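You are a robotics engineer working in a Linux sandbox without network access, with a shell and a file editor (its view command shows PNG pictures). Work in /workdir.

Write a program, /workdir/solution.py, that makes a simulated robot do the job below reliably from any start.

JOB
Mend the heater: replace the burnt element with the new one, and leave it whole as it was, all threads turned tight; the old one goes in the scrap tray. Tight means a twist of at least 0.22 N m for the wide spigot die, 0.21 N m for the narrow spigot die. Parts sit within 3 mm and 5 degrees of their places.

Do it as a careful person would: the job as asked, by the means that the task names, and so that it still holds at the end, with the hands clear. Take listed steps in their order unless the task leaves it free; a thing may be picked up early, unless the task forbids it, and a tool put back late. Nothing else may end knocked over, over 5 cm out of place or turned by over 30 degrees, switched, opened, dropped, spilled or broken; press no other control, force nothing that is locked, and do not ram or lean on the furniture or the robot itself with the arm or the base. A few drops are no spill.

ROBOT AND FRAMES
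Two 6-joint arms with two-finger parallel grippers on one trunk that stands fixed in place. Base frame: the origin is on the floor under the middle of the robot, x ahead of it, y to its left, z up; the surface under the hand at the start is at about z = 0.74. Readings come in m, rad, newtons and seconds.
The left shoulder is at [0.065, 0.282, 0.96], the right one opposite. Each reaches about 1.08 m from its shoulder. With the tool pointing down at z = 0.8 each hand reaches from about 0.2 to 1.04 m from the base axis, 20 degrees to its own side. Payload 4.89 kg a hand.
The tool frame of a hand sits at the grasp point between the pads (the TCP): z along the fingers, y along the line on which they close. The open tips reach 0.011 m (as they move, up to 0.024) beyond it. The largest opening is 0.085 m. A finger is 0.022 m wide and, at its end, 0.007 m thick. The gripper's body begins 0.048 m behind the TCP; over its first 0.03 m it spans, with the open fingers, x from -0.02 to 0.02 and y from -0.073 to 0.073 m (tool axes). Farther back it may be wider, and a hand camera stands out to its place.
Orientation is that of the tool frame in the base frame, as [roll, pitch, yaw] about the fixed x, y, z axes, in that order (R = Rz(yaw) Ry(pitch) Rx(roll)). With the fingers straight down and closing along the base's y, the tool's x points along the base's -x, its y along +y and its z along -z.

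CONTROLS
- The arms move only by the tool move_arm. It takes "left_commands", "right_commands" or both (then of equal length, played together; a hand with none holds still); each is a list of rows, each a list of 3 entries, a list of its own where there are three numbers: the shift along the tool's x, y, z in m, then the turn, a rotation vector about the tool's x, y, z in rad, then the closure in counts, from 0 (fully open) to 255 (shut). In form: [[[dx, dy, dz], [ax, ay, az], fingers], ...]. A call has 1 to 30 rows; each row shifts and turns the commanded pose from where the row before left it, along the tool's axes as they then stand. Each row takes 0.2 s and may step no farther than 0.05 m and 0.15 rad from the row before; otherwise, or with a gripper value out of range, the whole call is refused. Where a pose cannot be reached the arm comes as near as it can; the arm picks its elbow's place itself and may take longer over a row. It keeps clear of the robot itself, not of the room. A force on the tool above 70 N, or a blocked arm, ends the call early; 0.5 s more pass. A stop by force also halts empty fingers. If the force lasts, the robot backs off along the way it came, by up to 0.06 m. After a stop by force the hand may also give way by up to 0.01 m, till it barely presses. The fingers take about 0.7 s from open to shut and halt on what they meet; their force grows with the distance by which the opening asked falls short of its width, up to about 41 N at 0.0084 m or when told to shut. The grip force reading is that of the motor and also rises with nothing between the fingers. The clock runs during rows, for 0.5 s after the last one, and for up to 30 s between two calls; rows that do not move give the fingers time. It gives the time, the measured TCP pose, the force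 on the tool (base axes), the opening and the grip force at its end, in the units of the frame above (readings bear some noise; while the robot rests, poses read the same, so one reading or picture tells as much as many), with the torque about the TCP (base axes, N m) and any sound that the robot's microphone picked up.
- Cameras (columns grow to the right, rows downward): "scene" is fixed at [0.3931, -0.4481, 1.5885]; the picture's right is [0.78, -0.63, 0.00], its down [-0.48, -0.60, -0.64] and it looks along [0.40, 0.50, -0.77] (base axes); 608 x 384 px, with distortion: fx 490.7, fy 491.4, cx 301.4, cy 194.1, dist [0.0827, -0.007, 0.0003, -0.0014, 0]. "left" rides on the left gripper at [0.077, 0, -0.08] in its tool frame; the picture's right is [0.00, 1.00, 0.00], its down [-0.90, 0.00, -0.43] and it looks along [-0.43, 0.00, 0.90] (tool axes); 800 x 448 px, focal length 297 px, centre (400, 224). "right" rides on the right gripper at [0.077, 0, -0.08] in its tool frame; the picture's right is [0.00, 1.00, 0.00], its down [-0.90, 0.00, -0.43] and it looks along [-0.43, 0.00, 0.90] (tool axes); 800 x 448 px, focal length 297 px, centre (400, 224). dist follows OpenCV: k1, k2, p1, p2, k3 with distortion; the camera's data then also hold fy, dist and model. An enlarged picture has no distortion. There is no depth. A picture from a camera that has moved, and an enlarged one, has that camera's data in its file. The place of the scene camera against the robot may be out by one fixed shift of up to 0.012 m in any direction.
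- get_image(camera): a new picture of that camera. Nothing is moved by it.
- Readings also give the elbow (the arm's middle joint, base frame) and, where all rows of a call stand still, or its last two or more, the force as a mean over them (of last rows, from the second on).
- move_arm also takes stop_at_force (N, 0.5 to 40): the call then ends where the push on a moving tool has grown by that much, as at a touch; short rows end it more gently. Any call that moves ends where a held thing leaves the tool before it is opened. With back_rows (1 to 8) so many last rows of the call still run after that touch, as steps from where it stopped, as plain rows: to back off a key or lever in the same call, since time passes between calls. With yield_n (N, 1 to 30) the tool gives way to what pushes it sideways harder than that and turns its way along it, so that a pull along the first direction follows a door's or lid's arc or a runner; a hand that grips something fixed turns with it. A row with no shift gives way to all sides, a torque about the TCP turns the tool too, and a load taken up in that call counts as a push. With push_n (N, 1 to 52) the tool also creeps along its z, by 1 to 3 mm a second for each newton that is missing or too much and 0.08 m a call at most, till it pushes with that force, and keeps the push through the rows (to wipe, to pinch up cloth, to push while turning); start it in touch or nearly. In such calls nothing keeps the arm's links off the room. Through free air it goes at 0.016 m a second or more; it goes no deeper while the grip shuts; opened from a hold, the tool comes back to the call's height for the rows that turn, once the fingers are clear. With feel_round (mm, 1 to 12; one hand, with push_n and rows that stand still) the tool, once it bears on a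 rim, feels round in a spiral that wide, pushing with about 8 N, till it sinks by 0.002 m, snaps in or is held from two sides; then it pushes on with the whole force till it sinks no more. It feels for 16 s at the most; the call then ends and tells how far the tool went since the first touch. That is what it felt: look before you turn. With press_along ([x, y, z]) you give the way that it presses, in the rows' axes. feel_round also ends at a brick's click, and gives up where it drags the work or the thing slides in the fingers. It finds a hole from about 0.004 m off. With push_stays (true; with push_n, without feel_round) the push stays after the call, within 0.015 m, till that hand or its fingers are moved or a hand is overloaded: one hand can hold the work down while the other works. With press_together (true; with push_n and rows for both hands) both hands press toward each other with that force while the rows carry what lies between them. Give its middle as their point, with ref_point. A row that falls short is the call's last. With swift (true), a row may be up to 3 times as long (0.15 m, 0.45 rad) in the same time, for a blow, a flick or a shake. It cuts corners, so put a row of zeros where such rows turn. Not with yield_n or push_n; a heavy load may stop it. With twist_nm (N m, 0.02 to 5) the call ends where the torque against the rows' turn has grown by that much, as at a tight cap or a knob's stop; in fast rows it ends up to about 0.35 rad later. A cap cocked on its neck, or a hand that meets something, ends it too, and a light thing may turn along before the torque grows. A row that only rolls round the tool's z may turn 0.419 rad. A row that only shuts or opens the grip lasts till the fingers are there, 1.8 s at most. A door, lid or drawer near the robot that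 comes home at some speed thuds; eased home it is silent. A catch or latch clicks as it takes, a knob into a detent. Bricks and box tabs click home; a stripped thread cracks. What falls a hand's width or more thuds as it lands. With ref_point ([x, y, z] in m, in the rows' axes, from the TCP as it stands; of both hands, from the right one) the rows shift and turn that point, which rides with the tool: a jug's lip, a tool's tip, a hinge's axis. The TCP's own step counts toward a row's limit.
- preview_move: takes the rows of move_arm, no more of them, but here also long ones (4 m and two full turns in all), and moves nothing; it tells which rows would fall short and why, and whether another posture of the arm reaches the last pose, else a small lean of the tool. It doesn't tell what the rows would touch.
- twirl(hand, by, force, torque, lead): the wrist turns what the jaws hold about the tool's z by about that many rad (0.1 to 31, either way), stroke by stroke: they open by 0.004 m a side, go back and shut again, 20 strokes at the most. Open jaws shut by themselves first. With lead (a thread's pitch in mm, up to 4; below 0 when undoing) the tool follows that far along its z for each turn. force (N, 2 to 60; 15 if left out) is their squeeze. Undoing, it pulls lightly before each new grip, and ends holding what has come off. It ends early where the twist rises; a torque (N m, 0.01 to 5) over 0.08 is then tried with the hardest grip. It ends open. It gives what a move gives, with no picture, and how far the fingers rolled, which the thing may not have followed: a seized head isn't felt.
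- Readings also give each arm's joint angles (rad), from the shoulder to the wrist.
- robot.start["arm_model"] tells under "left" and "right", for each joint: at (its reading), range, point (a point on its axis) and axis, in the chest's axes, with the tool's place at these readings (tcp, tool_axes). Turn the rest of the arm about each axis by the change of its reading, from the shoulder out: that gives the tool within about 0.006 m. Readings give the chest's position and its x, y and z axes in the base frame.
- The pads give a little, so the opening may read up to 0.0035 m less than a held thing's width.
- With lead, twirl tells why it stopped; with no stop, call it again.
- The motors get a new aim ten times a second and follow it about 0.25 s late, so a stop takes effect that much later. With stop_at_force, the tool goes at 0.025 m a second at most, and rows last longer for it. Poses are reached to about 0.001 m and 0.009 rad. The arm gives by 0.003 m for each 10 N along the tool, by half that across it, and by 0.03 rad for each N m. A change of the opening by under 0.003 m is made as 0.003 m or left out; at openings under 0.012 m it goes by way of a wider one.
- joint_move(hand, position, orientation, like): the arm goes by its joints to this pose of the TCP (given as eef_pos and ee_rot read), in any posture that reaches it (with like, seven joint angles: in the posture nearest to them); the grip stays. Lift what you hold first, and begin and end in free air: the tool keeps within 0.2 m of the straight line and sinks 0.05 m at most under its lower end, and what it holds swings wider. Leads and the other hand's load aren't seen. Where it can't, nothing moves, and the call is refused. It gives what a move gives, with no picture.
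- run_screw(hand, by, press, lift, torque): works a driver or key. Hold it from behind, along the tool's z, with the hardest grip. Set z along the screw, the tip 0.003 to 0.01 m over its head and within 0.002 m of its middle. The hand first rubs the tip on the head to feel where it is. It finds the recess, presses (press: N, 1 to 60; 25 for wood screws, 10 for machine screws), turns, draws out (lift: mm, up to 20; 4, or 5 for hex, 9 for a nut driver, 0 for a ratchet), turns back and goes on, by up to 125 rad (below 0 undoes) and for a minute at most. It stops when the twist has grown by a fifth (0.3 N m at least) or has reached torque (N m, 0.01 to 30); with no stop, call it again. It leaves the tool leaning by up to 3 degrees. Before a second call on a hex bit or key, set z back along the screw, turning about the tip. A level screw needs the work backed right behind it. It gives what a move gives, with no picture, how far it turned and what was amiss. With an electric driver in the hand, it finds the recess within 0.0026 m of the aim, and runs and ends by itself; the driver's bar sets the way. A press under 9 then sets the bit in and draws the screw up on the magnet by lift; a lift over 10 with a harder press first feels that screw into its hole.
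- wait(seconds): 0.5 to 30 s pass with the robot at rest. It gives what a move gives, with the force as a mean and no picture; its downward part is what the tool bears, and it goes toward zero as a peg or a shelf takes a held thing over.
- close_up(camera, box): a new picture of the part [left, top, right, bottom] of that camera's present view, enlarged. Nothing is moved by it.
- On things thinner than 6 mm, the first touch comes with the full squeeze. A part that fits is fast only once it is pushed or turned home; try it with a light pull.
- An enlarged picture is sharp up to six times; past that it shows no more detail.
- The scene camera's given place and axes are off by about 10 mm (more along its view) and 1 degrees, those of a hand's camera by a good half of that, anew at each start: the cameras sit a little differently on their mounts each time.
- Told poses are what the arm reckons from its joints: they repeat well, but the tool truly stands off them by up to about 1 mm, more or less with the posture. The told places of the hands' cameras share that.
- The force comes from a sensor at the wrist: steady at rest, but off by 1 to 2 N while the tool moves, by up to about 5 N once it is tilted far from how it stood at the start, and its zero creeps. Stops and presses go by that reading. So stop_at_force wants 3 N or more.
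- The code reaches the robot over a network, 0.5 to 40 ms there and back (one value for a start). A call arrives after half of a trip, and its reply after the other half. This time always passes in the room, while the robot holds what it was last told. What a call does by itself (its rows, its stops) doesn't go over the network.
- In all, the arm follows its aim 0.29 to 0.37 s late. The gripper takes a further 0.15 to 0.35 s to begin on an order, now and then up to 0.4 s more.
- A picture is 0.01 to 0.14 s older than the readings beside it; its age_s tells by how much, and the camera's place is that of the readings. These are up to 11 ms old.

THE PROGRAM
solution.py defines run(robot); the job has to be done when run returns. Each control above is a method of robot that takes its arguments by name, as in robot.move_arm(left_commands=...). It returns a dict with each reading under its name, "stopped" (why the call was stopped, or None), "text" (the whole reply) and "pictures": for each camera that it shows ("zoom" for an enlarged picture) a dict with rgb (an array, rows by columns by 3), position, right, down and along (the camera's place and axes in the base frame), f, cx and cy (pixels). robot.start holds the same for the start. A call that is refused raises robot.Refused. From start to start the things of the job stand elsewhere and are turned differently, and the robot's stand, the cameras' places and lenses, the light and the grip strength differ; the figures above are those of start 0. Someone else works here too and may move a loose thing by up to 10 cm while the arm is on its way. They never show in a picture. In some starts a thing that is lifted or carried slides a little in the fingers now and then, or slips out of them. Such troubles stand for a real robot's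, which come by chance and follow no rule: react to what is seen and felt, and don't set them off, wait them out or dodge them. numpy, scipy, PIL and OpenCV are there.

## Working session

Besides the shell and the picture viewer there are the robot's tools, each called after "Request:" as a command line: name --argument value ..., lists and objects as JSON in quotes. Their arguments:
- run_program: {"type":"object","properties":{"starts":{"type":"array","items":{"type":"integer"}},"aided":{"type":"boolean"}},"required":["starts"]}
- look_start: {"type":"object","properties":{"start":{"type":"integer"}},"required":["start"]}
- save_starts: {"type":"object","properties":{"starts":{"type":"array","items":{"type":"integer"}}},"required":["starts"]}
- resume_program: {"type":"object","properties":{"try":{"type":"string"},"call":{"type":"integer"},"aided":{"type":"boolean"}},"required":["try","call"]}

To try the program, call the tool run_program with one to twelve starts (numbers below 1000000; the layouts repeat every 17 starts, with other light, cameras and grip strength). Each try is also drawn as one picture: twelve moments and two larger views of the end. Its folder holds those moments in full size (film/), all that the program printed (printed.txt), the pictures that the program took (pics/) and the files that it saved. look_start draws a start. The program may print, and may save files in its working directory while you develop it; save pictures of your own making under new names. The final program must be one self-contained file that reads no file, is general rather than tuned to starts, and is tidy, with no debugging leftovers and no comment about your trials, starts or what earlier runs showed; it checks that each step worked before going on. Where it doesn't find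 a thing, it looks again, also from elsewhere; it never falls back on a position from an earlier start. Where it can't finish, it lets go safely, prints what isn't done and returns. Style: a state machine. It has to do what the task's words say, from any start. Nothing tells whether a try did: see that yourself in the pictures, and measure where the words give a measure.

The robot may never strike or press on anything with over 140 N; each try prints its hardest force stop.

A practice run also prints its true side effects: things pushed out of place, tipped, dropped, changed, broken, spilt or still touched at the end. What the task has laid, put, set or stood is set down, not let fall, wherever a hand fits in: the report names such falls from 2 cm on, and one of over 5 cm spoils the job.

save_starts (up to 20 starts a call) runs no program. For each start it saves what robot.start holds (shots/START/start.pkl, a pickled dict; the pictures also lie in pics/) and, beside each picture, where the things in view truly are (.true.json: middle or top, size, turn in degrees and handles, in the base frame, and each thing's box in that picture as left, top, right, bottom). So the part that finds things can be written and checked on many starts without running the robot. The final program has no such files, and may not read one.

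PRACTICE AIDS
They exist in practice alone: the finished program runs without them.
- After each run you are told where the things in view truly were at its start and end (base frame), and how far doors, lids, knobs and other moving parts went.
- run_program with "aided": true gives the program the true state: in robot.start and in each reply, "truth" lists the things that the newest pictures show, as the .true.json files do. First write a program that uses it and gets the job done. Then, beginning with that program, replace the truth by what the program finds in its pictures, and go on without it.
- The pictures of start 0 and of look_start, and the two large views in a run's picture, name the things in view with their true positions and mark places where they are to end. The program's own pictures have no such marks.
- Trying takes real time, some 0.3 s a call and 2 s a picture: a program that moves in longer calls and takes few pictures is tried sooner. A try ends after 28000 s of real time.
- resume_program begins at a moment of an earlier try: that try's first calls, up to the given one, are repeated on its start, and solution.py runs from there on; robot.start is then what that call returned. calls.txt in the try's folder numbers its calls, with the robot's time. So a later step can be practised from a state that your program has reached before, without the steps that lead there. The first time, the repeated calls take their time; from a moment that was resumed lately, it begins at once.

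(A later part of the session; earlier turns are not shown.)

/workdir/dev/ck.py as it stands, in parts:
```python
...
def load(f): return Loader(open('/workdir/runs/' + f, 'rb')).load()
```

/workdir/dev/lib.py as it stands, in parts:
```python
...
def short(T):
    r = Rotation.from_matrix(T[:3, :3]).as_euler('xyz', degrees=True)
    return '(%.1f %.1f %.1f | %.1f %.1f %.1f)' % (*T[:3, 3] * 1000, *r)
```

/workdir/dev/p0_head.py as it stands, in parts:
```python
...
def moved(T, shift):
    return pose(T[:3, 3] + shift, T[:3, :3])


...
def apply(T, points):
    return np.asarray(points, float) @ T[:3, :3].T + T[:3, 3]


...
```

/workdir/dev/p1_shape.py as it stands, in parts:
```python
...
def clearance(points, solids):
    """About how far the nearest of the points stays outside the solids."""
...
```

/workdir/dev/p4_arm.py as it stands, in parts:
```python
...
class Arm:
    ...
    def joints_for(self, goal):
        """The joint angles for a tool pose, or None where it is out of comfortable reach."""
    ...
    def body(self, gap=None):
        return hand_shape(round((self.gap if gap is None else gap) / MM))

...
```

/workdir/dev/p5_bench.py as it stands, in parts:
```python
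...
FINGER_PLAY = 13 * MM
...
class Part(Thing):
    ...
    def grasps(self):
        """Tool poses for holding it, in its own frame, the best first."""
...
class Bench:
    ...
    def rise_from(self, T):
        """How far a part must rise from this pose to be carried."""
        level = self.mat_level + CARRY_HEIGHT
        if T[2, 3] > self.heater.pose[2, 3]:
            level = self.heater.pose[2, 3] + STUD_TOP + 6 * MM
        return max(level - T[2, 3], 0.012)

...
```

```bash
cd /workdir/dev && cat harness.py lib.py showfit.py ck.py build.py x1.py ed.py
```

```text
# ================================================================ DEV harness
import os, pickle, sys, time, types, io, traceback
np.set_printoptions(precision=4, suppress=True, linewidth=200)
DEV = types.SimpleNamespace(calls=0, t=0.0, pics=0, t0=time.time(), truth=None, fits=[], view=None, robot=None)
SPREADS = {v: k for k, v in list(globals().items()) if isinstance(v, tuple) and len(v) == 6 and k.isupper()}


def extra(text):
    return ' | '.join(l for l in text.split('\n') if not l.startswith(('left_', 'right_', 'chest', 'time')) and 'joints allow' not in l)[:260]


def note(tag, *a):
    print('     ', tag, *[extra(x) if isinstance(x, str) else round(float(x), 4) if isinstance(x, float) else x for x in a], flush=True)


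def short(T):
    r = Rotation.from_matrix(T[:3, :3]).as_euler('xyz', degrees=True)
    return '(%.1f %.1f %.1f | %.1f %.1f %.1f)' % (*T[:3, 3] * 1000, *r)


def note_fit(view, thing, guess, spread, fit):
    d = offset(guess, fit.pose) * 1000
    c = view.colour(apply(fit.pose, thing.face))
    print('      fit p%s %-13s %-10s q%.2f s%.2f %s d=%s col=%s' % (view.picture.get('n'), thing.name, SPREADS.get(tuple(spread)), fit.quality, fit.share, short(fit.pose), d.round(1), None if c is None else c.astype(int)), flush=True)
    DEV.fits.append(dict(n=view.picture.get('n'), name=thing.name, guess=guess, spread=spread, pose=fit.pose, q=fit.quality, camera=view.camera, blinds=view.blinds, hand=view.hand, shape=thing.shape.__dict__ if thing.name == 'heater' else None))


def note_calibration(arm, views, heater, fit):
    print('      calibrated', arm.side, 'q%.2f' % fit.quality, short(fit.pose), (offset(np.eye(4), fit.mount_error) * 1000).round(1))
    for v in views:
        f = Fit(heater.shape, fit.pose, [v], IN_FIXTURE, 2 * MM)
        print('        view', v.picture.get('n'), 'q%.2f' % f.quality, (offset(fit.pose, f.pose) * 1000)[[0, 1, 5]].round(2))


class Saver(pickle.Pickler):
    def persistent_id(self, o):
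        if o is DEV.robot: return ('robot', '')
        if isinstance(o, enum.Enum): return ('enum', type(o).__name__ + '.' + o.name)
        if isinstance(o, (type, types.FunctionType)) and globals().get(o.__name__) is o and o.__module__ == __name__: return ('name', o.__name__)


class Loader(pickle.Unpickler):
    def persistent_load(self, p):
        return DEV.robot if p[0] == 'robot' else eval(p[1])


def note_state(job, state):
    print('[%d t%.0f r%.0f] %s %s %s %s' % (DEV.calls, DEV.t, time.time() - DEV.t0, state.name, job.part and job.part.name, job.goal and job.goal.name, job.arm.side), flush=True)
    try:
        os.makedirs('ck', exist_ok=True)
        with open('ck/%d_%s.pkl' % (DEV.calls, state.name), 'wb') as f:
            Saver(f).dump((job, state, DEV.calls, DEV.pics))
    except Exception as e:
        print('checkpoint failed', e)
    if 'on_state' in globals(): on_state(job, state)


class Spy:
    def __init__(self, robot):
        self.inner, self.start, self.Refused = robot, robot.start, robot.Refused

    def __getattr__(self, name):
        def call(**kw):
            r = getattr(self.inner, name)(**kw)
            DEV.calls += 1
            DEV.t = r.get('time_s', DEV.t)
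            if name not in ('get_image', 'close_up') and (r.get('stopped') or 'heard' in r['text']):
                if 'heard' in r['text'] or not ('stop_at_force' in kw or 'twist_nm' in kw): print('      !! call', DEV.calls, extra(r['text']), flush=True)
            for p in (r.get('pictures') or {}).values():
                DEV.pics += 1
                p['n'] = DEV.pics
                os.makedirs('v', exist_ok=True)
                cv2.imwrite('v/%03d.png' % DEV.pics, p['rgb'][..., ::-1])
                pickle.dump(({k: v for k, v in p.items() if k != 'rgb'}, r.get('truth')), open('v/%03d.pkl' % DEV.pics, 'wb'))
                if r.get('truth'):
                    things = r['truth']['things'] if isinstance(r['truth'], dict) else r['truth']
                    seen = DEV.truth = DEV.truth or {}
                    for t in things:
                        now = (t.get('centre'), t['yaw'], t.get('tilt'))
                        if 'centre' in t and seen.get(t['name']) != now: print('      truth', t['name'], *now, t.get('foot_top_z'))
                        seen[t['name']] = now
            return r
        return call


def run(robot):
    DEV.robot = Spy(robot)
    try:
        if RESUME:
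            job, state, DEV.calls, DEV.pics = Loader(open(RESUME, 'rb')).load()
            if 'on_resume' in globals(): state = on_resume(job, state) or state
            job.run(state)
        else:
            Job(DEV.robot).run()
    except SystemExit as e:
        print('exit', e)
    except Exception:
        traceback.print_exc(file=sys.stdout)
    finally:
        pickle.dump(DEV.fits, open('fits.pkl', 'wb'))
        print('done: calls', DEV.calls, 'sim', DEV.t, 'real %.0f' % (time.time() - DEV.t0))
import glob, pickle, os, sys
for _f in sorted(glob.glob('/workdir/dev/p[0-9]_*.py')): exec(compile(open(_f).read(), _f, 'exec'))
np.set_printoptions(precision=4, suppress=True, linewidth=160)
def loadpic(f): return pickle.load(open(f, 'rb'))['pic']
def overlay(view, items, scale=1, reach=0.6e-3):
    im = cv2.resize(view.rgb[..., ::-1], None, fx=scale, fy=scale, interpolation=cv2.INTER_CUBIC).copy()
    for shape, T in items:
        e = Edges(view, shape, T, reach)
        for i in range(e.count):
            ok = e.strength[i] > 0.3 and abs(e.found[i]) < 0.7 + 0.4e-3 * e.scale[i]
            p = ((e.pixels[i] + 0.5) * scale - 0.5) * 8
            cv2.circle(im, (int(p[0]), int(p[1])), 9, (0, 255, 0) if ok else (0, 0, 255), -1, cv2.LINE_AA, 3)
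    return im
def rectify(view, T, z, x0, x1, y0, y1, res, grid=5):
    xs = np.arange(x0, x1, res); ys = np.arange(y1, y0, -res)
    P = np.stack([*np.meshgrid(xs, ys), np.full((len(ys), len(xs)), z)], -1) * MM
    im = view.sample(view.project(apply(T, P)), view.rgb)[..., ::-1].copy()
    if grid:
        for x in range(int(math.ceil(x0 / grid)) * grid, int(x1), grid):
            for y in range(int(math.ceil(y0 / grid)) * grid, int(y1), grid):
                cv2.circle(im, (round((x - x0) / res), round((y1 - y) / res)), 1, (0, 0, 255) if x % 10 == 0 and y % 10 == 0 else (255, 0, 0), -1)
            if x % 10 == 0: cv2.putText(im, str(x), (round((x - x0) / res) - 10, 12), 0, 0.4, (0, 255, 255), 1)
        for y in range(int(math.ceil(y0 / 10)) * 10, int(y1), 10): cv2.putText(im, str(y), (0, round((y1 - y) / res) + 4), 0, 0.4, (0, 255, 255), 1)
    return im
def tile(ims, nc, f):
    h = max(i.shape[0] for i in ims); w = max(i.shape[1] for i in ims)
    ims = [np.pad(i, ((0, h - i.shape[0]), (0, w - i.shape[1]), (0, 0))) for i in ims]
    while len(ims) % nc: ims.append(np.zeros_like(ims[0]))
    cv2.imwrite(f, np.vstack([np.hstack(ims[i:i + nc]) for i in range(0, len(ims), nc)]))
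def fingers_old(T, gap):
    s = Shape(); h = gap / 2 / MM
    for k in (1, -1):
        for y0, y1, z0, z1, w in ((h, h + 8, -20, 24, 11), (h + 4, h + 24, -45, 2, 14), (h + 4, 75, -90, -20, 20)):
            s.prism(box(-w, w, min(k * y0, k * y1), max(k * y0, k * y1)), z0, z1)
    return [move_solid(T, p) for p in s.solids]
def report(shape, items):
    """mean signed miss (mm, along image normal) per edge label"""
    acc = {}
    for view, T in items:
        e = Edges(view, shape, T, 1.0e-3)
        if not e.count: continue
        lab = np.array(shape.labels)[e.keep]
        J = np.stack([((view.project(apply(T, e.local + d * 1e-4)) - e.pixels) * e.normals).sum(1) / 0.1 for d in np.eye(3)], 1)
        for l in set(lab):
            m = (lab == l) & (e.strength > 0.3)
            if m.sum() >= 3:
                j = J[m].mean(0); k = np.abs(j[:2]).argmax()
                acc.setdefault(l, []).append('%s%+.1f(%d%%)' % ('xy'[k], np.median(e.found[m] / J[m, k]), 100 * m.sum() / (lab == l).sum()))
    L = np.array(shape.labels)
    for l in sorted(acc):
        p = shape.points[L == l] * 1000
        if np.linalg.norm(p[0] - p[-1]) > 2.5 * np.linalg.norm(p[0] - p[1]): print(l, p[0].round(0), p[-1].round(0), shape.radii[L == l][0] * 1000 or '', ' '.join(acc[l]))

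SHAPES = {'wide die': lambda: die_shape(19.55), 'narrow die': lambda: die_shape(14.55), 'heat shield': shield_shape, 'flat plate': plate_shape,
          'burnt element': element_shape, 'new element': element_shape, 'scrap tray': tray_shape, 'leaflet': leaflet_shape}
def runview(run, n, fit=None):
    pic, truth = pickle.load(open('/workdir/runs/%s/v/%03d.pkl' % (run, n), 'rb'))
    pic['rgb'] = cv2.imread('/workdir/runs/%s/v/%03d.png' % (run, n))[..., ::-1].copy()
    v = View(pic, np.eye(4))
    if fit: v.camera, v.blinds, v.hand = fit['camera'], fit['blinds'], fit['hand']
    return v
def runfits(run, n=None, name=None):
    return [f for f in pickle.load(open('/workdir/runs/%s/fits.pkl' % run, 'rb')) if n in (None, f['n']) and name in (None, f['name'])]
def shape_of(f):
    if f['shape']:
        s = Shape(); s.__dict__.update(f['shape']); return s
    return SHAPES[f['name']]()
def short(T):
    r = Rotation.from_matrix(T[:3, :3]).as_euler('xyz', degrees=True)
    return '(%.1f %.1f %.1f | %.1f %.1f %.1f)' % (*T[:3, 3] * 1000, *r)
"""showfit.py run out.png ncols scale n[:k] ...   (k-th fit of picture n; default best)"""
from lib import *
run, out, nc, sc = sys.argv[1], sys.argv[2], int(sys.argv[3]), float(sys.argv[4])
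ims = []
for a in sys.argv[5:]:
    n, _, k = a.partition(':'); fs = runfits(run, int(n))
    if not fs: v = runview(run, int(n)); ims.append(overlay(v, [], sc)); continue
    f = fs[int(k)] if k else max(fs, key=lambda f: f['q'])
    v = runview(run, int(n), f); im = overlay(v, [(shape_of(f), f['pose'])], sc)
    cv2.putText(im, '%s %s q%.2f' % (a, f['name'], f['q']), (4, 16), 0, 0.5, (0, 255, 255), 1); ims.append(im)
tile(ims, nc, out)
from lib import *
import types, enum
class R:  # stand-in robot
    class Refused(Exception): pass
class Loader(pickle.Unpickler):
    def persistent_load(self, p): return R if p[0] == 'robot' else eval(p[1])
def load(f): return Loader(open('/workdir/runs/' + f, 'rb')).load()
"""build.py final | dev [resume_checkpoint] [extra.py]"""
import glob, sys, re
src = ''.join(open(f).read() for f in sorted(glob.glob('/workdir/dev/p[0-9]_*.py')))
if sys.argv[1] == 'final':
    src = ''.join(l for l in src.splitlines(True) if '#DEV' not in l)
else:
    ck = [a for a in sys.argv[2:] if a.endswith('.pkl')]
    src += '\nRESUME = %r\n' % ('/workdir/' + ck[0] if ck else None) + open('/workdir/dev/harness.py').read()
    for a in sys.argv[2:]:
        if a.endswith('.py'): src += '\n' + open(a).read()
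compile(src, 'solution.py', 'exec')
open('/workdir/solution.py', 'w').write(src)
print(len(src.splitlines()), 'lines')
def renew(job):
    old = job.bench; new = Bench(job.arms)
    for a, b in zip(old.parts + [old.tray, old.leaflet, old.heater], new.parts + [new.tray, new.leaflet, new.heater]):
        keep = {k: a.__dict__[k] for k in ('pose', 'mounted', 'fastened', 'finished', 'lost_at') if k in a.__dict__}
        a.__dict__.update(b.__dict__); a.__dict__.update(keep)
    for k, v in new.__dict__.items():
        if k not in old.__dict__ or k in ('grooved', 'fixture'): old.__dict__[k] = v
    old.update_heater()

def on_resume(job, state):
    renew(job)

def on_state(job, state):
    if state is State.VERIFY and job.part is job.bench.narrow and job.goal is Goal.HEATER:
        arm = job.arm
        arm.shift(-Z * 0.028); arm.roll(min(arm.room_to_roll(1) - 1.5, -0.01))
        zero = arm.torque[2]; arm.set_gap(0)
        for k in range(14):
            arm.roll(0.01); note('retighten', arm.wrist, arm.torque[2] - zero, arm.text)
            if arm.torque[2] - zero > 0.42: break
        arm.let_go(); zero = arm.torque[2]; arm.set_gap(0)
        for k in range(16):
            arm.roll(-0.01); note('undo', arm.wrist, arm.torque[2] - zero, arm.text)
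        arm.let_go(); zero = arm.torque[2]; arm.set_gap(0)
        for k in range(40):
            arm.roll(0.03); note('strip', arm.wrist, arm.torque[2] - zero, arm.text)
            if 'crack' in arm.text: break
        arm.let_go(); arm.shift(Z * 0.028)
def sub(f, a, b, n=1):
    f = '/workdir/dev/' + f; s = open(f).read(); assert a in s, (f, a)
    assert n == 0 or s.count(a) == 1, ('ambiguous', f, a)
    open(f, 'w').write(s.replace(a, b))
def between(f, a, b, new):
    f = '/workdir/dev/' + f; s = open(f).read(); i = s.index(a); j = s.index(b, i + 1) if b else len(s)
    open(f, 'w').write(s[:i] + new + s[j:])
```

View /workdir/runs/014_start2/film.png

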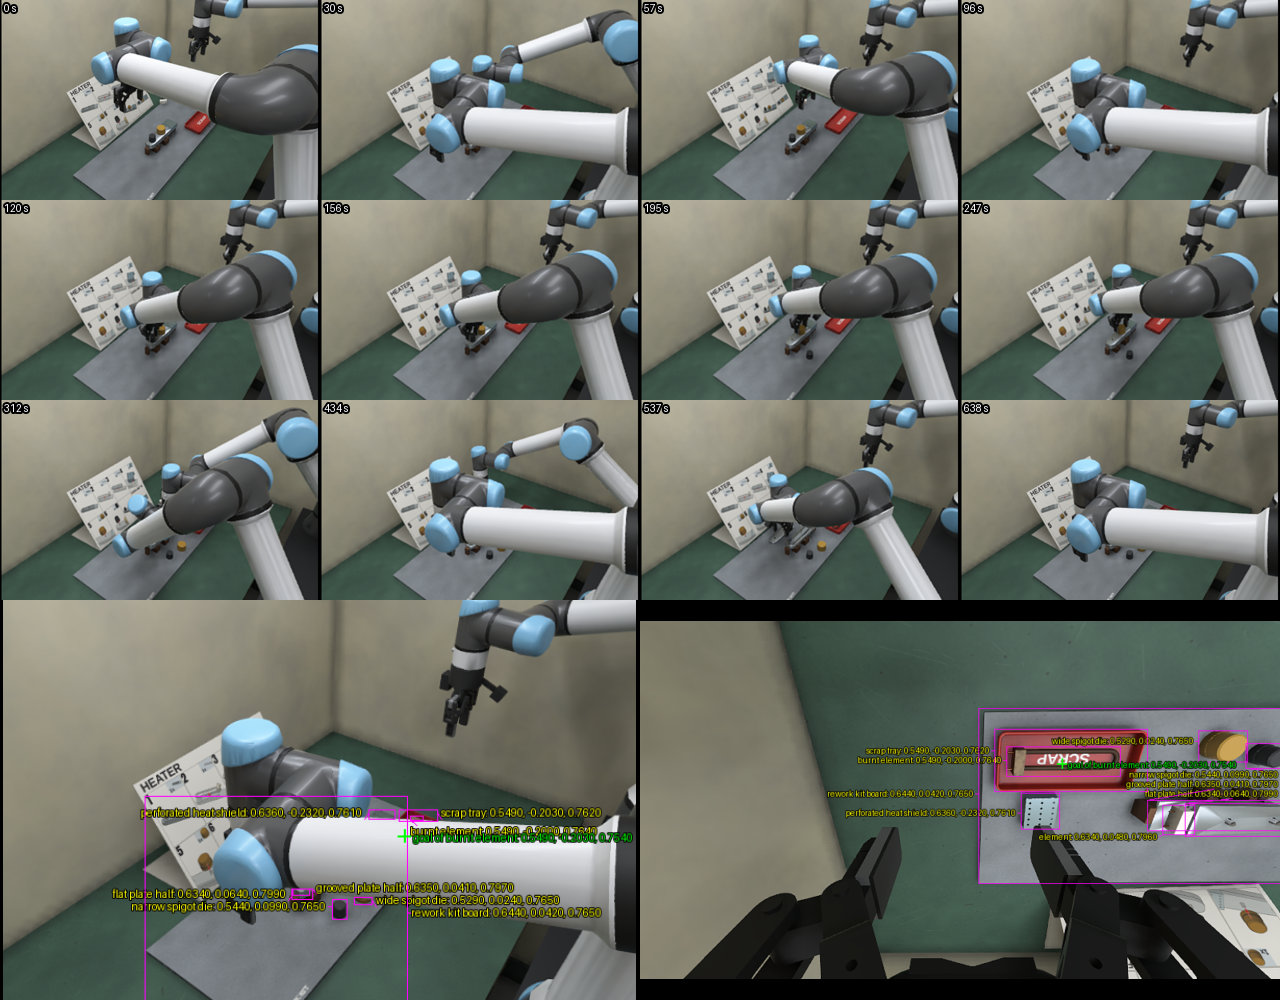

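```bash
cd /workdir && ls runs runs/014_start2 runs/014_start2/film; grep -n "leaflet" runs/014_start*/printed.txt | head -40; python3 - <<'E'
import json,glob
t=json.load(open('/workdir/shots/0/pics/000_scene.true.json')) if glob.glob('/workdir/shots/0/pics/000_scene.true.json') else None
print(json.dumps(t)[:3000] if t else glob.glob('/workdir/shots/0/*')+glob.glob('/workdir/shots/0/*/*'))
E
```

```text
runs:
002_start1
003_start1
004_start1
005_start1
006_start1
007_start1
008_start1
009_start1
010_start1
011_start1
012_start1
013_start1
014_start12
014_start14
014_start2
014_start6

runs/014_start2:
calls.txt
ck
film
film.png
fits.pkl
pics
printed.txt
solution.py
v

runs/014_start2/film:
00_0s.png
01_30s.png
02_57s.png
03_96s.png
04_120s.png
05_156s.png
06_195s.png
07_247s.png
08_312s.png
09_434s.png
10_537s.png
11_638s.png
runs/014_start12/printed.txt:20:      truth rework kit leaflet [1.175, 0.058, 0.873] -89.0 0 [0.74, 1.005]
runs/014_start12/printed.txt:21:      fit p5 leaflet       ROUGH      q0.80 s0.95 (1065.9 61.7 740.8 | -0.2 -0.1 -0.3) d=[  0.8   0.7   0.8  -3.4  -1.9 -14.8] col=[67 87 72]
runs/014_start14/printed.txt:12:      truth rework kit leaflet [1.026, 0.031, 0.873] -91.0 0 [0.74, 1.005]
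runs/014_start14/printed.txt:14:      fit p3 leaflet       ROUGH      q0.73 s0.94 (929.8 35.9 737.1 | 0.2 0.2 0.1) d=[ 6.1 -1.2 -2.9  3.8  2.8 14.1] col=[73 94 81]
runs/014_start2/printed.txt:11:      truth rework kit leaflet [0.925, 0.044, 0.873] -88.0 0 [0.74, 1.005]
runs/014_start2/printed.txt:14:      fit p3 leaflet       ROUGH      q0.97 s0.95 (829.0 43.3 737.8 | -0.2 0.5 3.1) d=[ 1.4 -2.8 -2.2 -3.3  9.4  9.3] col=[166 167 165]
runs/014_start6/printed.txt:15:      truth rework kit leaflet [0.964, 0.042, 0.873] -90.0 0 [0.74, 1.005]
runs/014_start6/printed.txt:17:      fit p3 leaflet       ROUGH      q0.93 s0.95 (862.8 33.4 741.8 | -0.2 0.4 0.4) d=[ 0.6 -2.9  1.8 -4.2  6.2 -9.8] col=[143 147 143]
{"time_s": 0.0, "things": [{"name": "element", "centre": [0.848, -0.273, 0.76], "size": [0.167, 0.04, 0.024], "yaw": 107.0, "tilt": 0, "foot_top_z": [0.748, 0.772]}, {"name": "flat plate half", "centre": [0.784, 0.063, 0.799], "size": [0.15, 0.052, 0.01], "yaw": -90.0, "tilt": 0, "foot_top_z": [0.794, 0.804], "box": [268, 176, 325, 225]}, {"name": "perforated heat shield", "centre": [0.784, -0.028, 0.799], "size": [0.052, 0.056, 0.023], "yaw": -90.0, "tilt": 0, "foot_top_z": [0.787, 0.81], "box": [305, 208, 343, 245]}, {"name": "wide spigot die", "centre": [0.784, 0.04, 0.819], "size": [0.042, 0.042, 0.03], "yaw": -90.0, "tilt": 0, "foot_top_z": [0.804, 0.834], "box": [291, 188, 312, 212]}, {"name": "narrow spigot die", "centre": [0.784, 0.106, 0.819], "size": [0.032, 0.032, 0.03], "yaw": -90.0, "tilt": 0, "foot_top_z": [0.804, 0.834], "box": [273, 171, 289, 191]}, {"name": "burnt element", "centre": [0.784, 0.047, 0.796], "size": [0.167, 0.04, 0.024], "yaw": -90.0, "tilt": 0, "foot_top_z": [0.784, 0.808]}, {"name": "scrap", "top": [0.699, -0.203, 0.754], "size": [0.204, 0.084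], "yaw": -90.0}, {"name": "scrap tray", "centre": [0.699, -0.203, 0.762], "size": [0.21, 0.09, 0.025], "yaw": -90.0, "tilt": 0, "foot_top_z": [0.75, 0.775], "box": [297, 270, 404, 389]}, {"name": "grooved plate half", "centre": [0.784, 0.041, 0.797], "size": [0.194, 0.052, 0.034], "yaw": -90.0, "tilt": 0, "foot_top_z": [0.78, 0.814], "box": [268, 186, 342, 247]}]}
```

```bash
cd /workdir && grep -n -v "screw\|tighten\|pull\|   view" runs/014_start2/printed.txt | sed -n '60,215p' | cut -c1-190
```

```text
70:      truth burnt element [0.634, 0.048, 0.796] -90.0 0 [0.784, 0.808]
71:      fit p18 narrow die    IN_GRIP    q0.47 s0.69 (542.8 100.3 785.3 | -0.2 -0.2 -0.1) d=[-0.3  0.6 -0.1 -0.6 -0.9 -0. ] col=[31 30 27]
72:      fit p18 narrow die    SLID       q0.73 s0.71 (543.7 100.4 783.6 | -0.1 -0.3 -0.1) d=[ 0.5  0.6 -1.8  0.9 -3.5  0. ] col=[32 30 28]
73:[107 t184 r251] VERIFY narrow die MAT left
74:      truth narrow spigot die [0.544, 0.099, 0.765] -175.0 0 [0.75, 0.78]
75:      fit p19 narrow die    LEVEL      q0.68 s1.00 (544.3 99.2 750.0 | -0.0 0.0 -0.1) d=[ 0.4 -0.1 -0.  -0.   0.  -0. ] col=[54 55 55]
76:      fit p19 narrow die    ASKEW      q0.67 s1.00 (544.3 99.2 750.0 | -0.0 0.0 -0.1) d=[ 0.4 -0.1 -0.2 -1.4 -1.1 -0. ] col=[54 55 55]
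77:[109 t185 r253] TAKE_STOCK narrow die MAT left
78:[109 t185 r253] CHOOSE narrow die MAT left
79:[109 t185 r253] PLAN wide die MAT left
80:[109 t185 r253] AIM wide die MAT left
81:      fit p20 heater        IN_FIXTURE q0.72 s0.98 (634.4 40.6 780.0 | 0.0 0.0 90.0) d=[ 0.6 -0.3 -0.   0.   0.   0.6] col=[104  79  36]
82:[112 t188 r257] TAKE wide die MAT left
83:[121 t200 r271] UNSCREW wide die MAT left
84:[151 t256 r377] LIFT wide die MAT left
85:[153 t258 r381] SET_DOWN wide die MAT left
86:      truth flat plate half [0.634, 0.063, 0.799] -89.0 0 [0.794, 0.804]
87:      truth perforated heat shield [0.635, -0.028, 0.799] -89.0 0 [0.787, 0.81]
88:      truth wide spigot die [0.53, 0.024, 0.799] -176.0 1 [0.784, 0.814]
89:      truth burnt element [0.634, 0.048, 0.796] -89.0 0 [0.784, 0.808]
90:      truth grooved plate half [0.634, 0.041, 0.797] -89.0 0 [0.78, 0.814]
91:      fit p21 wide die      IN_GRIP    q0.67 s0.81 (529.6 24.7 785.0 | -0.0 -0.2 0.5) d=[ 0.1  0.2 -0.2 -1.   0.1  0. ] col=[91 69 33]
92:      fit p21 wide die      SLID       q0.77 s0.82 (530.2 24.4 783.9 | -0.7 -0.1 0.5) d=[  0.7  -0.2  -1.3 -13.7   1.1   0. ] col=[91 69 33]
93:[161 t275 r403] VERIFY wide die MAT left
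94:      truth wide spigot die [0.529, 0.024, 0.765] -176.0 0 [0.75, 0.78]
95:      fit p22 wide die      LEVEL      q0.69 s1.00 (529.2 24.6 749.8 | -0.0 0.0 0.2) d=[-0.1 -0.1 -0.2 -0.   0.   0. ] col=[133 104  57]
96:      fit p22 wide die      ASKEW      q0.68 s1.00 (529.2 24.6 749.7 | -0.0 0.0 0.2) d=[-0.1 -0.1 -0.4  1.4  6.1  0. ] col=[133 104  57]
97:[163 t276 r405] TAKE_STOCK wide die MAT left
98:[163 t276 r405] CHOOSE wide die MAT left
99:[163 t276 r405] PLAN heat shield MAT left
100:[163 t276 r405] AIM heat shield MAT right
101:      fit p23 heater        IN_FIXTURE q0.84 s1.00 (634.1 40.6 780.0 | 0.0 0.0 90.8) d=[-0.   0.3 -0.   0.   0.  14.8] col=[160 172 182]
102:[167 t284 r412] TAKE heat shield MAT right
103:[176 t296 r422] UNCLIP heat shield MAT right
107:      !! call 191 heard: pop
109:[193 t325 r521] LIFT heat shield MAT right
110:[195 t328 r525] SET_DOWN heat shield MAT right
111:      truth perforated heat shield [0.665, -0.14, 0.796] -90.0 0 [0.784, 0.807]
112:      truth grooved plate half [0.635, 0.041, 0.797] -89.0 0 [0.78, 0.814]
113:      fit p24 heat shield   IN_GRIP    q0.86 s0.89 (664.9 -139.9 784.4 | -0.1 0.3 89.8) d=[-0.   0.2 -0.  -0.2  1.  -1.5] col=[103 125 139]
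114:[203 t340 r542] VERIFY heat shield MAT right
115:      truth perforated heat shield [0.665, -0.14, 0.761] -90.0 0 [0.75, 0.772]
116:      fit p25 heat shield   LEVEL      q0.94 s1.00 (664.5 -139.0 749.9 | -0.0 0.0 89.8) d=[ 0.   0.4 -0.1 -0.   0.2 -0.2] col=[164 197 219]
117:[205 t341 r544] TAKE_STOCK heat shield MAT right
118:[205 t341 r544] CHOOSE heat shield MAT right
119:[205 t341 r544] PLAN flat plate MAT right
120:[205 t341 r544] AIM flat plate MAT left
121:      fit p26 heater        IN_FIXTURE q0.80 s1.00 (634.3 40.3 780.0 | -0.0 -0.0 90.6) d=[-0.3 -0.3 -0.  -0.  -0.  -4.3] col=[125 130 134]
122:[209 t350 r550] TAKE flat plate MAT left
123:[218 t360 r560] LIFT flat plate MAT left
124:[220 t363 r565] SET_DOWN flat plate MAT left
125:      !! call 221 stopped in row 11 (left hand): the held thing left the tool; the commanded pose is now the measured one
126:SET_DOWN: the left hand was stopped on its way
127:[221 t366 r569] RECOVER flat plate MAT left
128:[224 t371 r573] CALIBRATE flat plate MAT left
129:[224 t371 r573] TAKE_STOCK flat plate MAT left
130:      truth flat plate half [0.739, 0.065, 0.755] -89.0 0 [0.75, 0.76]
131:      truth grooved plate half [0.634, 0.041, 0.797] -89.0 0 [0.78, 0.814]
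132:      fit p27 flat plate    LEVEL      q0.83 s1.00 (739.7 42.8 749.8 | 0.0 -0.0 90.5) d=[-2.6 -1.4 -0.2  0.  -0.  -8. ] col=[186 194 198]
133:[226 t374 r577] CHOOSE flat plate MAT left
134:[226 t374 r577] PLAN burnt element TRAY left
135:[226 t374 r577] SIGHT burnt element TRAY right
136:      fit p28 scrap tray    LEVEL      q0.61 s1.00 (547.6 -202.8 749.8 | -0.0 -0.0 89.9) d=[-2.   1.6 -0.2 -0.1 -0.  21.3] col=[153  81  84]
137:      fit p28 scrap tray    ASKEW      q0.97 s1.00 (548.6 -202.6 750.2 | -2.2 0.5 89.8) d=[ -1.8   0.5   0.2 -37.7   8.3  20. ] col=[149  83  85]
138:[230 t381 r583] PLAN burnt element TRAY right
139:[230 t381 r583] AIM burnt element TRAY right
140:      fit p29 heater        IN_FIXTURE q0.76 s0.67 (634.6 40.7 780.0 | 0.0 -0.0 90.7) d=[ 0.4 -0.3 -0.   0.  -0.   1.3] col=[68 59 55]
141:[233 t386 r588] TAKE burnt element TRAY right
142:[242 t397 r601] LIFT burnt element TRAY right
143:[244 t400 r605] SET_DOWN burnt element TRAY right
144:      truth burnt element [0.548, -0.199, 0.796] -90.0 0 [0.783, 0.808]
145:      fit p30 burnt element IN_GRIP    q0.73 s0.55 (548.1 -274.0 785.2 | -0.2 0.0 89.8) d=[ 0.4 -0.1 -0.2  0.1  1.2  2.5] col=[72 61 49]
146:      fit p30 burnt element SLID       q0.75 s0.55 (548.2 -274.3 784.7 | -0.1 0.1 89.9) d=[ 0.1 -0.1 -0.7  0.7  3.2  3. ] col=[72 62 50]
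147:      truth burnt element [0.549, -0.2, 0.795] -90.0 0 [0.783, 0.807]
148:      fit p31 scrap tray    LEVEL      q0.54 s0.33 (549.0 -170.6 749.8 | 0.0 -0.0 89.9) d=[-0.1  3.6 -0.4  0.  -0.2 21.7] col=[134  62  62]
149:      fit p31 scrap tray    ASKEW      q0.54 s0.33 (549.1 -170.6 749.7 | -0.5 -0.2 89.9) d=[-0.1  3.5 -0.5 -8.  -2.8 21.9] col=[134  63  62]
150:      fit p31 scrap tray    LEVEL      q0.61 s0.61 (549.0 -214.6 749.8 | 0.0 -0.0 89.9) d=[ -0.   -0.4  -0.4   0.   -0.1 -24.3] col=[154  88  91]
151:      fit p31 scrap tray    ASKEW      q0.61 s0.61 (549.0 -214.6 749.7 | 0.1 -0.1 89.9) d=[ -0.   -0.3  -0.5   1.2  -2.1 -24.2] col=[154  88  90]
152:      fit p31 scrap tray    LEVEL      q0.61 s0.61 (549.0 -220.6 749.8 | 0.0 -0.0 89.9) d=[  0.    1.7  -0.4   0.   -0.1 -24.4] col=[150  88  89]
153:      fit p31 scrap tray    ASKEW      q0.61 s0.61 (549.0 -220.6 749.7 | -0.2 -0.1 89.9) d=[  0.    1.6  -0.5  -3.5  -2.  -24.5] col=[149  88  89]
154:      fit p31 scrap tray    LEVEL      q0.61 s0.61 (549.0 -202.6 749.8 | 0.0 -0.0 89.9) d=[ -0.1  -2.4  -0.4   0.   -0.1 -24.1] col=[148  81  82]
155:      fit p31 scrap tray    ASKEW      q0.61 s0.61 (549.0 -202.6 749.7 | 0.3 -0.1 89.9) d=[ -0.1  -2.3  -0.5   5.9  -2.2 -24.1] col=[148  81  82]
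156:      fit p31 scrap tray    LEVEL      q0.61 s0.45 (548.9 -244.6 749.8 | 0.0 0.0 89.9) d=[ 0.  -2.3 -0.4  0.   0.  20.7] col=[124  60  53]
157:      fit p31 scrap tray    ASKEW      q0.61 s0.45 (548.9 -244.6 749.6 | 0.3 -0.2 89.9) d=[ 0.  -2.3 -0.6  5.9 -2.9 20.9] col=[124  59  53]
158:[253 t414 r626] VERIFY burnt element TRAY right
159:      truth burnt element [0.549, -0.2, 0.764] -90.0 0 [0.752, 0.776]
160:      fit p32 burnt element LEVEL      q0.87 s0.72 (548.8 -275.4 753.8 | -0.0 0.0 89.8) d=[-0.6 -0.1 -0.4 -0.   0.1  0. ] col=[100  86  66]
161:[255 t415 r627] TAKE_STOCK burnt element TRAY right
162:[255 t415 r627] CHOOSE burnt element TRAY right
163:[255 t415 r627] PLAN new element HEATER right
164:[255 t415 r627] SIGHT new element HEATER right
165:      fit p33 heater        IN_FIXTURE q0.75 s0.62 (634.2 40.8 780.0 | 0.0 -0.0 90.7) d=[ 0.1  0.4 -0.   0.  -0.  -0.1] col=[196 211 226]
166:[258 t419 r631] PLAN new element HEATER right
167:[258 t419 r631] AIM new element HEATER right
168:      fit p34 new element   LEVEL      q0.49 s0.74 (796.4 -205.0 750.1 | -0.0 0.0 -54.3) d=[-0.7 -0.7  0.1 -0.1  0.  12.2] col=[187 190 188]
169:      fit p34 new element   ASKEW      q0.58 s0.74 (794.3 -205.2 750.6 | -5.5 3.0 -53.2) d=[ -1.8  -2.5   0.7 -96.5  51.3  34.8] col=[187 189 188]
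170:[261 t427 r638] TAKE new element HEATER right
171:      fit p35 new element   LEVEL      q0.55 s0.57 (794.9 -204.2 749.9 | -0.0 0.0 -55.0) d=[ -0.4   1.1  -0.1  -0.    0.1 -31.9] col=[150 152 153]
172:      fit p35 new element   ASKEW      q0.65 s0.56 (793.6 -203.9 748.9 | -5.7 1.6 -53.8) d=[ -1.3   0.4  -1.8  -4.1 -24.6 -13.6] col=[148 149 152]
173:[271 t438 r651] LIFT new element HEATER right
174:[273 t442 r655] SEAT new element HEATER right
175:      truth element [0.633, 0.05, 0.831] -89.0 2 [0.815, 0.846]
176:      fit p36 new element   IN_GRIP    q0.67 s0.56 (634.8 -27.6 820.6 | -0.2 -0.3 90.9) d=[ 0.1 -0.  -0.1  0.   0.4 -0.5] col=[129 130 123]
177:      fit p36 new element   SLID       q0.73 s0.55 (634.7 -26.2 823.0 | -0.2 2.9 90.9) d=[ 1.5 -0.   2.4 -1.2 55.4 -1.6] col=[128 128 123]
178:      seat -0.6115 [ 0.8 -1.3 -0.1] stopped in row 27 (right hand): the force on the tool changed by as much as was asked; the commanded pose now lies on the row's line, as far along as 
179:[282 t462 r685] VERIFY new element HEATER right
180:      truth element [0.634, 0.048, 0.796] -89.0 0 [0.784, 0.808]
181:      fit p37 new element   ON_SEAT    q0.80 s0.72 (634.7 -27.0 785.3 | 0.1 0.2 90.9) d=[ 0.2  0.3 -0.7  1.9  2.9  3.7] col=[161 162 157]
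182:[284 t463 r686] TAKE_STOCK new element HEATER right
183:[284 t463 r686] CHOOSE new element HEATER right
184:[284 t463 r686] PLAN flat plate HEATER right
185:[284 t463 r686] SIGHT flat plate HEATER left
186:      fit p38 heater        IN_FIXTURE q0.68 s1.00 (634.2 40.5 780.0 | -0.0 -0.0 90.6) d=[-0.3  0.  -0.  -0.  -0.  -1.3] col=[100  99  93]
187:[288 t472 r692] PLAN flat plate HEATER left
188:[288 t472 r692] AIM flat plate HEATER left
189:      fit p39 flat plate    LEVEL      q0.93 s1.00 (739.9 42.1 749.7 | -0.0 -0.0 90.5) d=[-0.7 -0.1 -0.3 -0.1 -0.3  0.4] col=[113 117 116]
190:[291 t475 r695] TAKE flat plate HEATER left
191:      truth flat plate half [0.74, 0.065, 0.755] -89.0 0 [0.75, 0.76]
192:      fit p40 flat plate    LEVEL      q0.79 s0.89 (739.7 42.1 749.5 | -0.0 -0.0 90.5) d=[-0.   0.2 -0.5 -0.1 -0.1 -0.3] col=[92 93 84]
193:      fit p40 flat plate    ASKEW      q0.77 s0.89 (739.8 42.1 749.5 | -1.3 -0.0 90.4) d=[ -0.    0.1  -0.2 -21.9   0.1  -0.8] col=[92 93 84]
194:[301 t486 r707] LIFT flat plate HEATER left
195:[303 t489 r711] SEAT flat plate HEATER left
196:      truth flat plate half [0.634, 0.064, 0.826] -89.0 0 [0.821, 0.831]
197:      fit p41 flat plate    IN_GRIP    q0.89 s0.89 (634.0 40.4 820.5 | -0.0 0.0 90.5) d=[ 0.3  0.  -0.1 -0.2  0.5 -0.3] col=[90 94 94]
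198:      seat 9.0308 [ 0.3  1.4 -1.5] stopped in row 17 (left hand): the force on the tool changed by as much as was asked; the commanded pose now lies on the row's line, as far along as th
199:      !! call 310 the left tool went since the first touch: [0.0012, 0.0021, -0.0001] | stopped in row 3 (left hand): it sank and bears again, or is held from two sides; the commanded po
200:      felt 4.4308 [0.6351 0.0635 0.8219] [-0.9  0.3  0.7] the left tool went since the first touch: [0.0012, 0.0021, -0.0001] | stopped in row 3 (left hand): it sank and bears again, or 
201:SEAT: the flat plate does not go onto its seat
202:[310 t505 r745] RECOVER flat plate HEATER left
203:[313 t510 r756] SET_DOWN flat plate MAT left
204:      truth flat plate half [0.74, 0.062, 0.786] -89.0 0 [0.781, 0.792]
205:      truth grooved plate half [0.635, 0.041, 0.797] -89.0 0 [0.78, 0.814]
206:      fit p42 flat plate    IN_GRIP    q0.03 s0.93 (741.2 41.8 785.4 | -0.1 0.1 90.8) d=[-0.1 -1.1 -0.1  0.3 -0.1 -2.8] col=[ 99 101  96]
207:      fit p42 flat plate    SLID       q0.71 s0.89 (739.9 38.9 780.3 | -0.6 -0.4 90.8) d=[-2.9  0.2 -5.2 -7.7 -9.2 -2.4] col=[97 98 88]
208:[321 t522 r769] VERIFY flat plate MAT left
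209:      truth flat plate half [0.739, 0.065, 0.755] -89.0 0 [0.75, 0.76]
210:      fit p43 flat plate    LEVEL      q0.93 s1.00 (739.7 41.6 749.6 | -0.0 -0.0 91.3) d=[ 0.4 -0.4 -0.4 -0.1 -0.3  1.7] col=[125 130 128]
211:[323 t523 r770] TAKE_STOCK flat plate MAT left
212:[323 t523 r770] CHOOSE flat plate MAT left
213:[323 t523 r770] PLAN flat plate HEATER left
214:[323 t523 r770] SIGHT flat plate HEATER left
215:      fit p44 heater        IN_FIXTURE q0.65 s1.00 (634.1 40.3 780.0 | -0.0 -0.0 90.6) d=[-0.2  0.  -0.  -0.  -0.   0.8] col=[95 94 89]
216:[326 t526 r773] PLAN flat plate HEATER left
217:[326 t526 r773] AIM flat plate HEATER left
218:      fit p45 flat plate    LEVEL      q0.93 s1.00 (739.6 41.2 749.5 | -0.0 -0.0 91.3) d=[-0.4  0.1 -0.5 -0.1 -0.3 -0.2] col=[123 127 127]
219:[329 t530 r776] TAKE flat plate HEATER left
220:      truth flat plate half [0.74, 0.065, 0.755] -88.0 0 [0.75, 0.76]
221:      fit p46 flat plate    LEVEL      q0.80 s0.89 (740.1 41.3 749.6 | -0.0 -0.0 91.4) d=[ 0.1 -0.5 -0.4 -0.1 -0.1  1.8] col=[95 96 87]
222:      fit p46 flat plate    ASKEW      q0.78 s0.89 (740.2 41.3 749.6 | -1.3 -0.0 91.4) d=[  0.1  -0.6   0.1 -21.8  -0.    1.4] col=[94 96 87]
223:[339 t541 r787] LIFT flat plate HEATER left
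224:      !! call 341 stopped in row 5 (left hand): the held thing left the tool; the commanded pose is now the measured one
225:[341 t545 r791] SEAT flat plate HEATER left
226:SEAT: the flat plate has slipped out of the fingers
227:[342 t548 r794] RECOVER flat plate HEATER left
228:[345 t552 r797] CALIBRATE flat plate HEATER left
229:[345 t552 r797] TAKE_STOCK flat plate HEATER left
```

```bash
cd /workdir/dev && cat > t3.py <<'E'
from ck import *
job, state, *_ = load('014_start12/ck/170_PLAN.pkl')
b = job.bench
print(short(b.heater.pose))
for a in job.arms:
    print(a.side, a.limits.round(2).tolist()); print(a.pivots.round(3)); print(a.axes.round(2)); print(short(a.home_tool))
def reach(arm, T):
    q = arm.joints_for(T)
    return None if q is None else q.round(2)
for part in (b.shield, b.plate, b.burnt):
  for arm in job.arms:
    for g in part.grasps():
        tool = part.pose @ g; rise = b.rise_from(part.pose)
        solids = b.solids(but=[part] + [p for p in b.parts if b.parts.index(p) > b.parts.index(part)])
        pts = apply(tool, arm.body(part.width + FINGER_PLAY).points)
        print(part.name, arm.side, short(tool), 'clr %.1f' % (clearance(pts, solids)*1000), reach(arm, tool), reach(arm, moved(tool, Z*rise)) is not None)
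E
python3 t3.py
```

```text
(884.4 41.2 778.9 | 0.0 0.0 90.3)
left [[-2.97, 2.97], [-1.66, 1.95], [0.0, 0.0], [0.03, 2.86], [-1.15, 4.76], [-2.97, 2.97], [-3.05, 3.05]]
[[0.06  0.42  0.96 ]
 [0.048 0.283 0.96 ]
 [0.048 0.283 0.96 ]
 [0.141 0.406 1.377]
 [0.522 0.371 1.295]
 [0.511 0.244 1.295]
 [0.61  0.235 1.195]]
[[ 0.    0.   -1.  ]
 [ 0.09  1.    0.  ]
 [ 0.    0.    0.  ]
 [ 0.09  1.    0.  ]
 [-0.09 -1.    0.  ]
 [ 1.   -0.09 -0.  ]
 [ 0.    0.    1.  ]]
(609.9 234.9 1052.6 | -180.0 -0.1 -180.0)
right [[-2.97, 2.97], [-1.66, 1.95], [0.0, 0.0], [0.03, 2.86], [-1.15, 4.76], [-2.97, 2.97], [-3.05, 3.05]]
[[ 0.06  -0.42   0.96 ]
 [ 0.05  -0.282  0.96 ]
 [ 0.05  -0.282  0.96 ]
 [ 0.113 -0.409  1.382]
 [ 0.492 -0.383  1.285]
 [ 0.483 -0.256  1.285]
 [ 0.583 -0.249  1.185]]
[[ 0.    0.    1.  ]
 [-0.07  1.    0.  ]
 [ 0.    0.    0.  ]
 [-0.07  1.    0.  ]
 [ 0.07 -1.    0.  ]
 [-1.   -0.07 -0.  ]
 [ 0.    0.   -1.  ]]
(582.9 -249.3 1043.2 | 180.0 0.0 180.0)
heat shield left (884.7 -26.6 814.4 | 180.0 -0.0 -89.7) clr 8.2 None False
heat shield left (884.7 -26.6 814.4 | -180.0 0.0 90.3) clr 8.2 None False
heat shield left (884.7 -23.2 816.0 | 180.0 -10.0 -89.7) clr 8.2 [0.31 1.35 0.   0.22 1.63 1.4  1.89] False
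heat shield left (884.7 -30.1 816.0 | -180.0 -10.0 90.3) clr 8.2 None False
heat shield left (884.7 -30.1 816.0 | 180.0 10.0 -89.7) clr 8.2 None False
heat shield left (884.7 -23.2 816.0 | -180.0 10.0 90.3) clr 8.2 [ 0.31  1.35  0.    0.22  1.63  1.4  -1.26] False
heat shield left (884.7 -19.8 817.0 | 180.0 -20.0 -89.7) clr 8.2 [0.26 1.24 0.   0.5  1.83 1.23 1.85] True
heat shield left (884.8 -33.4 817.0 | -180.0 -20.0 90.3) clr 8.2 None False
heat shield left (884.8 -33.4 817.0 | 180.0 20.0 -89.7) clr 8.2 None False
heat shield left (884.7 -19.8 817.0 | -180.0 20.0 90.3) clr 8.2 [ 0.26  1.24  0.    0.5   1.83  1.23 -1.29] True
heat shield right (884.7 -26.6 814.4 | 180.0 -0.0 -89.7) clr 8.2 [ 0.3   1.32  0.    0.27  1.59  1.57 -1.28] True
heat shield right (884.7 -26.6 814.4 | -180.0 0.0 90.3) clr 8.2 [0.3  1.32 0.   0.27 1.59 1.57 1.86] True
heat shield right (884.7 -23.2 816.0 | 180.0 -10.0 -89.7) clr 8.2 None False
heat shield right (884.7 -30.1 816.0 | -180.0 -10.0 90.3) clr 8.2 [0.25 1.21 0.   0.51 1.77 1.4  1.82] True
heat shield right (884.7 -30.1 816.0 | 180.0 10.0 -89.7) clr 8.2 [ 0.25  1.21  0.    0.51  1.77  1.4  -1.32] True
heat shield right (884.7 -23.2 816.0 | -180.0 10.0 90.3) clr 8.2 None False
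heat shield right (884.7 -19.8 817.0 | 180.0 -20.0 -89.7) clr 8.2 None False
heat shield right (884.8 -33.4 817.0 | -180.0 -20.0 90.3) clr 8.2 [0.2  1.16 0.   0.66 1.88 1.23 1.78] True
heat shield right (884.8 -33.4 817.0 | 180.0 20.0 -89.7) clr 8.2 [ 0.2   1.15  0.    0.66  1.88  1.23 -1.36] True
heat shield right (884.7 -19.8 817.0 | -180.0 20.0 90.3) clr 8.2 None False
flat plate left (884.3 61.2 816.0 | -180.0 0.0 90.3) clr 6.9 [ 0.26  1.22  0.    0.47  1.69  1.57 -1.3 ] True
flat plate left (884.3 61.2 816.0 | 180.0 -0.0 -89.7) clr 6.9 [0.26 1.22 0.   0.47 1.69 1.57 1.84] True
flat plate left (884.3 57.5 817.6 | -180.0 -10.0 90.3) clr 6.9 None False
flat plate left (884.3 64.8 817.6 | 180.0 -10.0 -89.7) clr 7.1 [0.21 1.15 0.   0.63 1.82 1.4  1.79] True
flat plate left (884.3 64.8 817.6 | -180.0 10.0 90.3) clr 7.1 [ 0.21  1.15  0.    0.63  1.82  1.4  -1.35] True
flat plate left (884.3 57.5 817.6 | 180.0 10.0 -89.7) clr 6.9 None False
flat plate left (884.3 54.0 818.5 | -180.0 -20.0 90.3) clr 6.9 None False
flat plate left (884.2 68.4 818.5 | 180.0 -20.0 -89.7) clr 7.3 [0.16 1.11 0.   0.75 1.92 1.23 1.75] True
flat plate left (884.2 68.4 818.5 | -180.0 20.0 90.3) clr 7.3 [ 0.16  1.11  0.    0.75  1.92  1.23 -1.4 ] True
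flat plate left (884.3 54.0 818.5 | 180.0 20.0 -89.7) clr 6.9 None False
flat plate right (884.3 61.2 816.0 | -180.0 0.0 90.3) clr 6.9 None False
flat plate right (884.3 61.2 816.0 | 180.0 -0.0 -89.7) clr 6.9 None False
flat plate right (884.3 57.5 817.6 | -180.0 -10.0 90.3) clr 6.9 None False
flat plate right (884.3 64.8 817.6 | 180.0 -10.0 -89.7) clr 7.1 None False
flat plate right (884.3 64.8 817.6 | -180.0 10.0 90.3) clr 7.1 None False
flat plate right (884.3 57.5 817.6 | 180.0 10.0 -89.7) clr 6.9 None False
flat plate right (884.3 54.0 818.5 | -180.0 -20.0 90.3) clr 6.9 [0.3  1.33 0.   0.31 1.74 1.24 1.88] True
flat plate right (884.2 68.4 818.5 | 180.0 -20.0 -89.7) clr 7.3 None False
flat plate right (884.2 68.4 818.5 | -180.0 20.0 90.3) clr 7.3 None False
flat plate right (884.3 54.0 818.5 | 180.0 20.0 -89.7) clr 6.9 [ 0.3   1.33  0.    0.32  1.74  1.24 -1.26] True
burnt element left (884.7 -26.8 817.5 | -180.0 0.0 90.3) clr 4.3 None False
burnt element left (884.7 -26.8 817.5 | 180.0 -0.0 -89.7) clr 4.3 None False
burnt element left (884.7 -30.7 819.0 | -180.0 -10.0 90.3) clr 7.6 None False
burnt element left (884.7 -22.9 819.0 | 180.0 -10.0 -89.7) clr 4.2 [0.31 1.35 0.   0.22 1.62 1.4  1.89] False
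burnt element left (884.7 -22.9 819.0 | -180.0 10.0 90.3) clr 4.2 [ 0.31  1.35  0.    0.22  1.62  1.4  -1.26] False
burnt element left (884.7 -30.7 819.0 | 180.0 10.0 -89.7) clr 7.6 None False
burnt element left (884.8 -34.5 819.9 | -180.0 -20.0 90.3) clr 9.1 None False
burnt element left (884.7 -19.1 819.9 | 180.0 -20.0 -89.7) clr 4.2 [0.26 1.23 0.   0.5  1.82 1.23 1.85] True
burnt element left (884.7 -19.1 819.9 | -180.0 20.0 90.3) clr 4.2 [ 0.26  1.23  0.    0.5   1.82  1.23 -1.29] True
burnt element left (884.8 -34.5 819.9 | 180.0 20.0 -89.7) clr 9.1 None False
burnt element right (884.7 -26.8 817.5 | -180.0 0.0 90.3) clr 4.3 [0.3  1.32 0.   0.26 1.59 1.57 1.86] True
burnt element right (884.7 -26.8 817.5 | 180.0 -0.0 -89.7) clr 4.3 [ 0.3   1.32  0.    0.27  1.59  1.57 -1.28] True
burnt element right (884.7 -30.7 819.0 | -180.0 -10.0 90.3) clr 7.6 [0.25 1.21 0.   0.51 1.76 1.4  1.82] True
burnt element right (884.7 -22.9 819.0 | 180.0 -10.0 -89.7) clr 4.2 None False
burnt element right (884.7 -22.9 819.0 | -180.0 10.0 90.3) clr 4.2 None False
burnt element right (884.7 -30.7 819.0 | 180.0 10.0 -89.7) clr 7.6 [ 0.25  1.21  0.    0.51  1.76  1.4  -1.32] True
burnt element right (884.8 -34.5 819.9 | -180.0 -20.0 90.3) clr 9.1 [0.2  1.15 0.   0.66 1.88 1.23 1.78] True
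burnt element right (884.7 -19.1 819.9 | 180.0 -20.0 -89.7) clr 4.2 None False
burnt element right (884.7 -19.1 819.9 | -180.0 20.0 90.3) clr 4.2 None False
burnt element right (884.8 -34.5 819.9 | 180.0 20.0 -89.7) clr 9.1 [ 0.2   1.15  0.    0.66  1.88  1.23 -1.37] True
```

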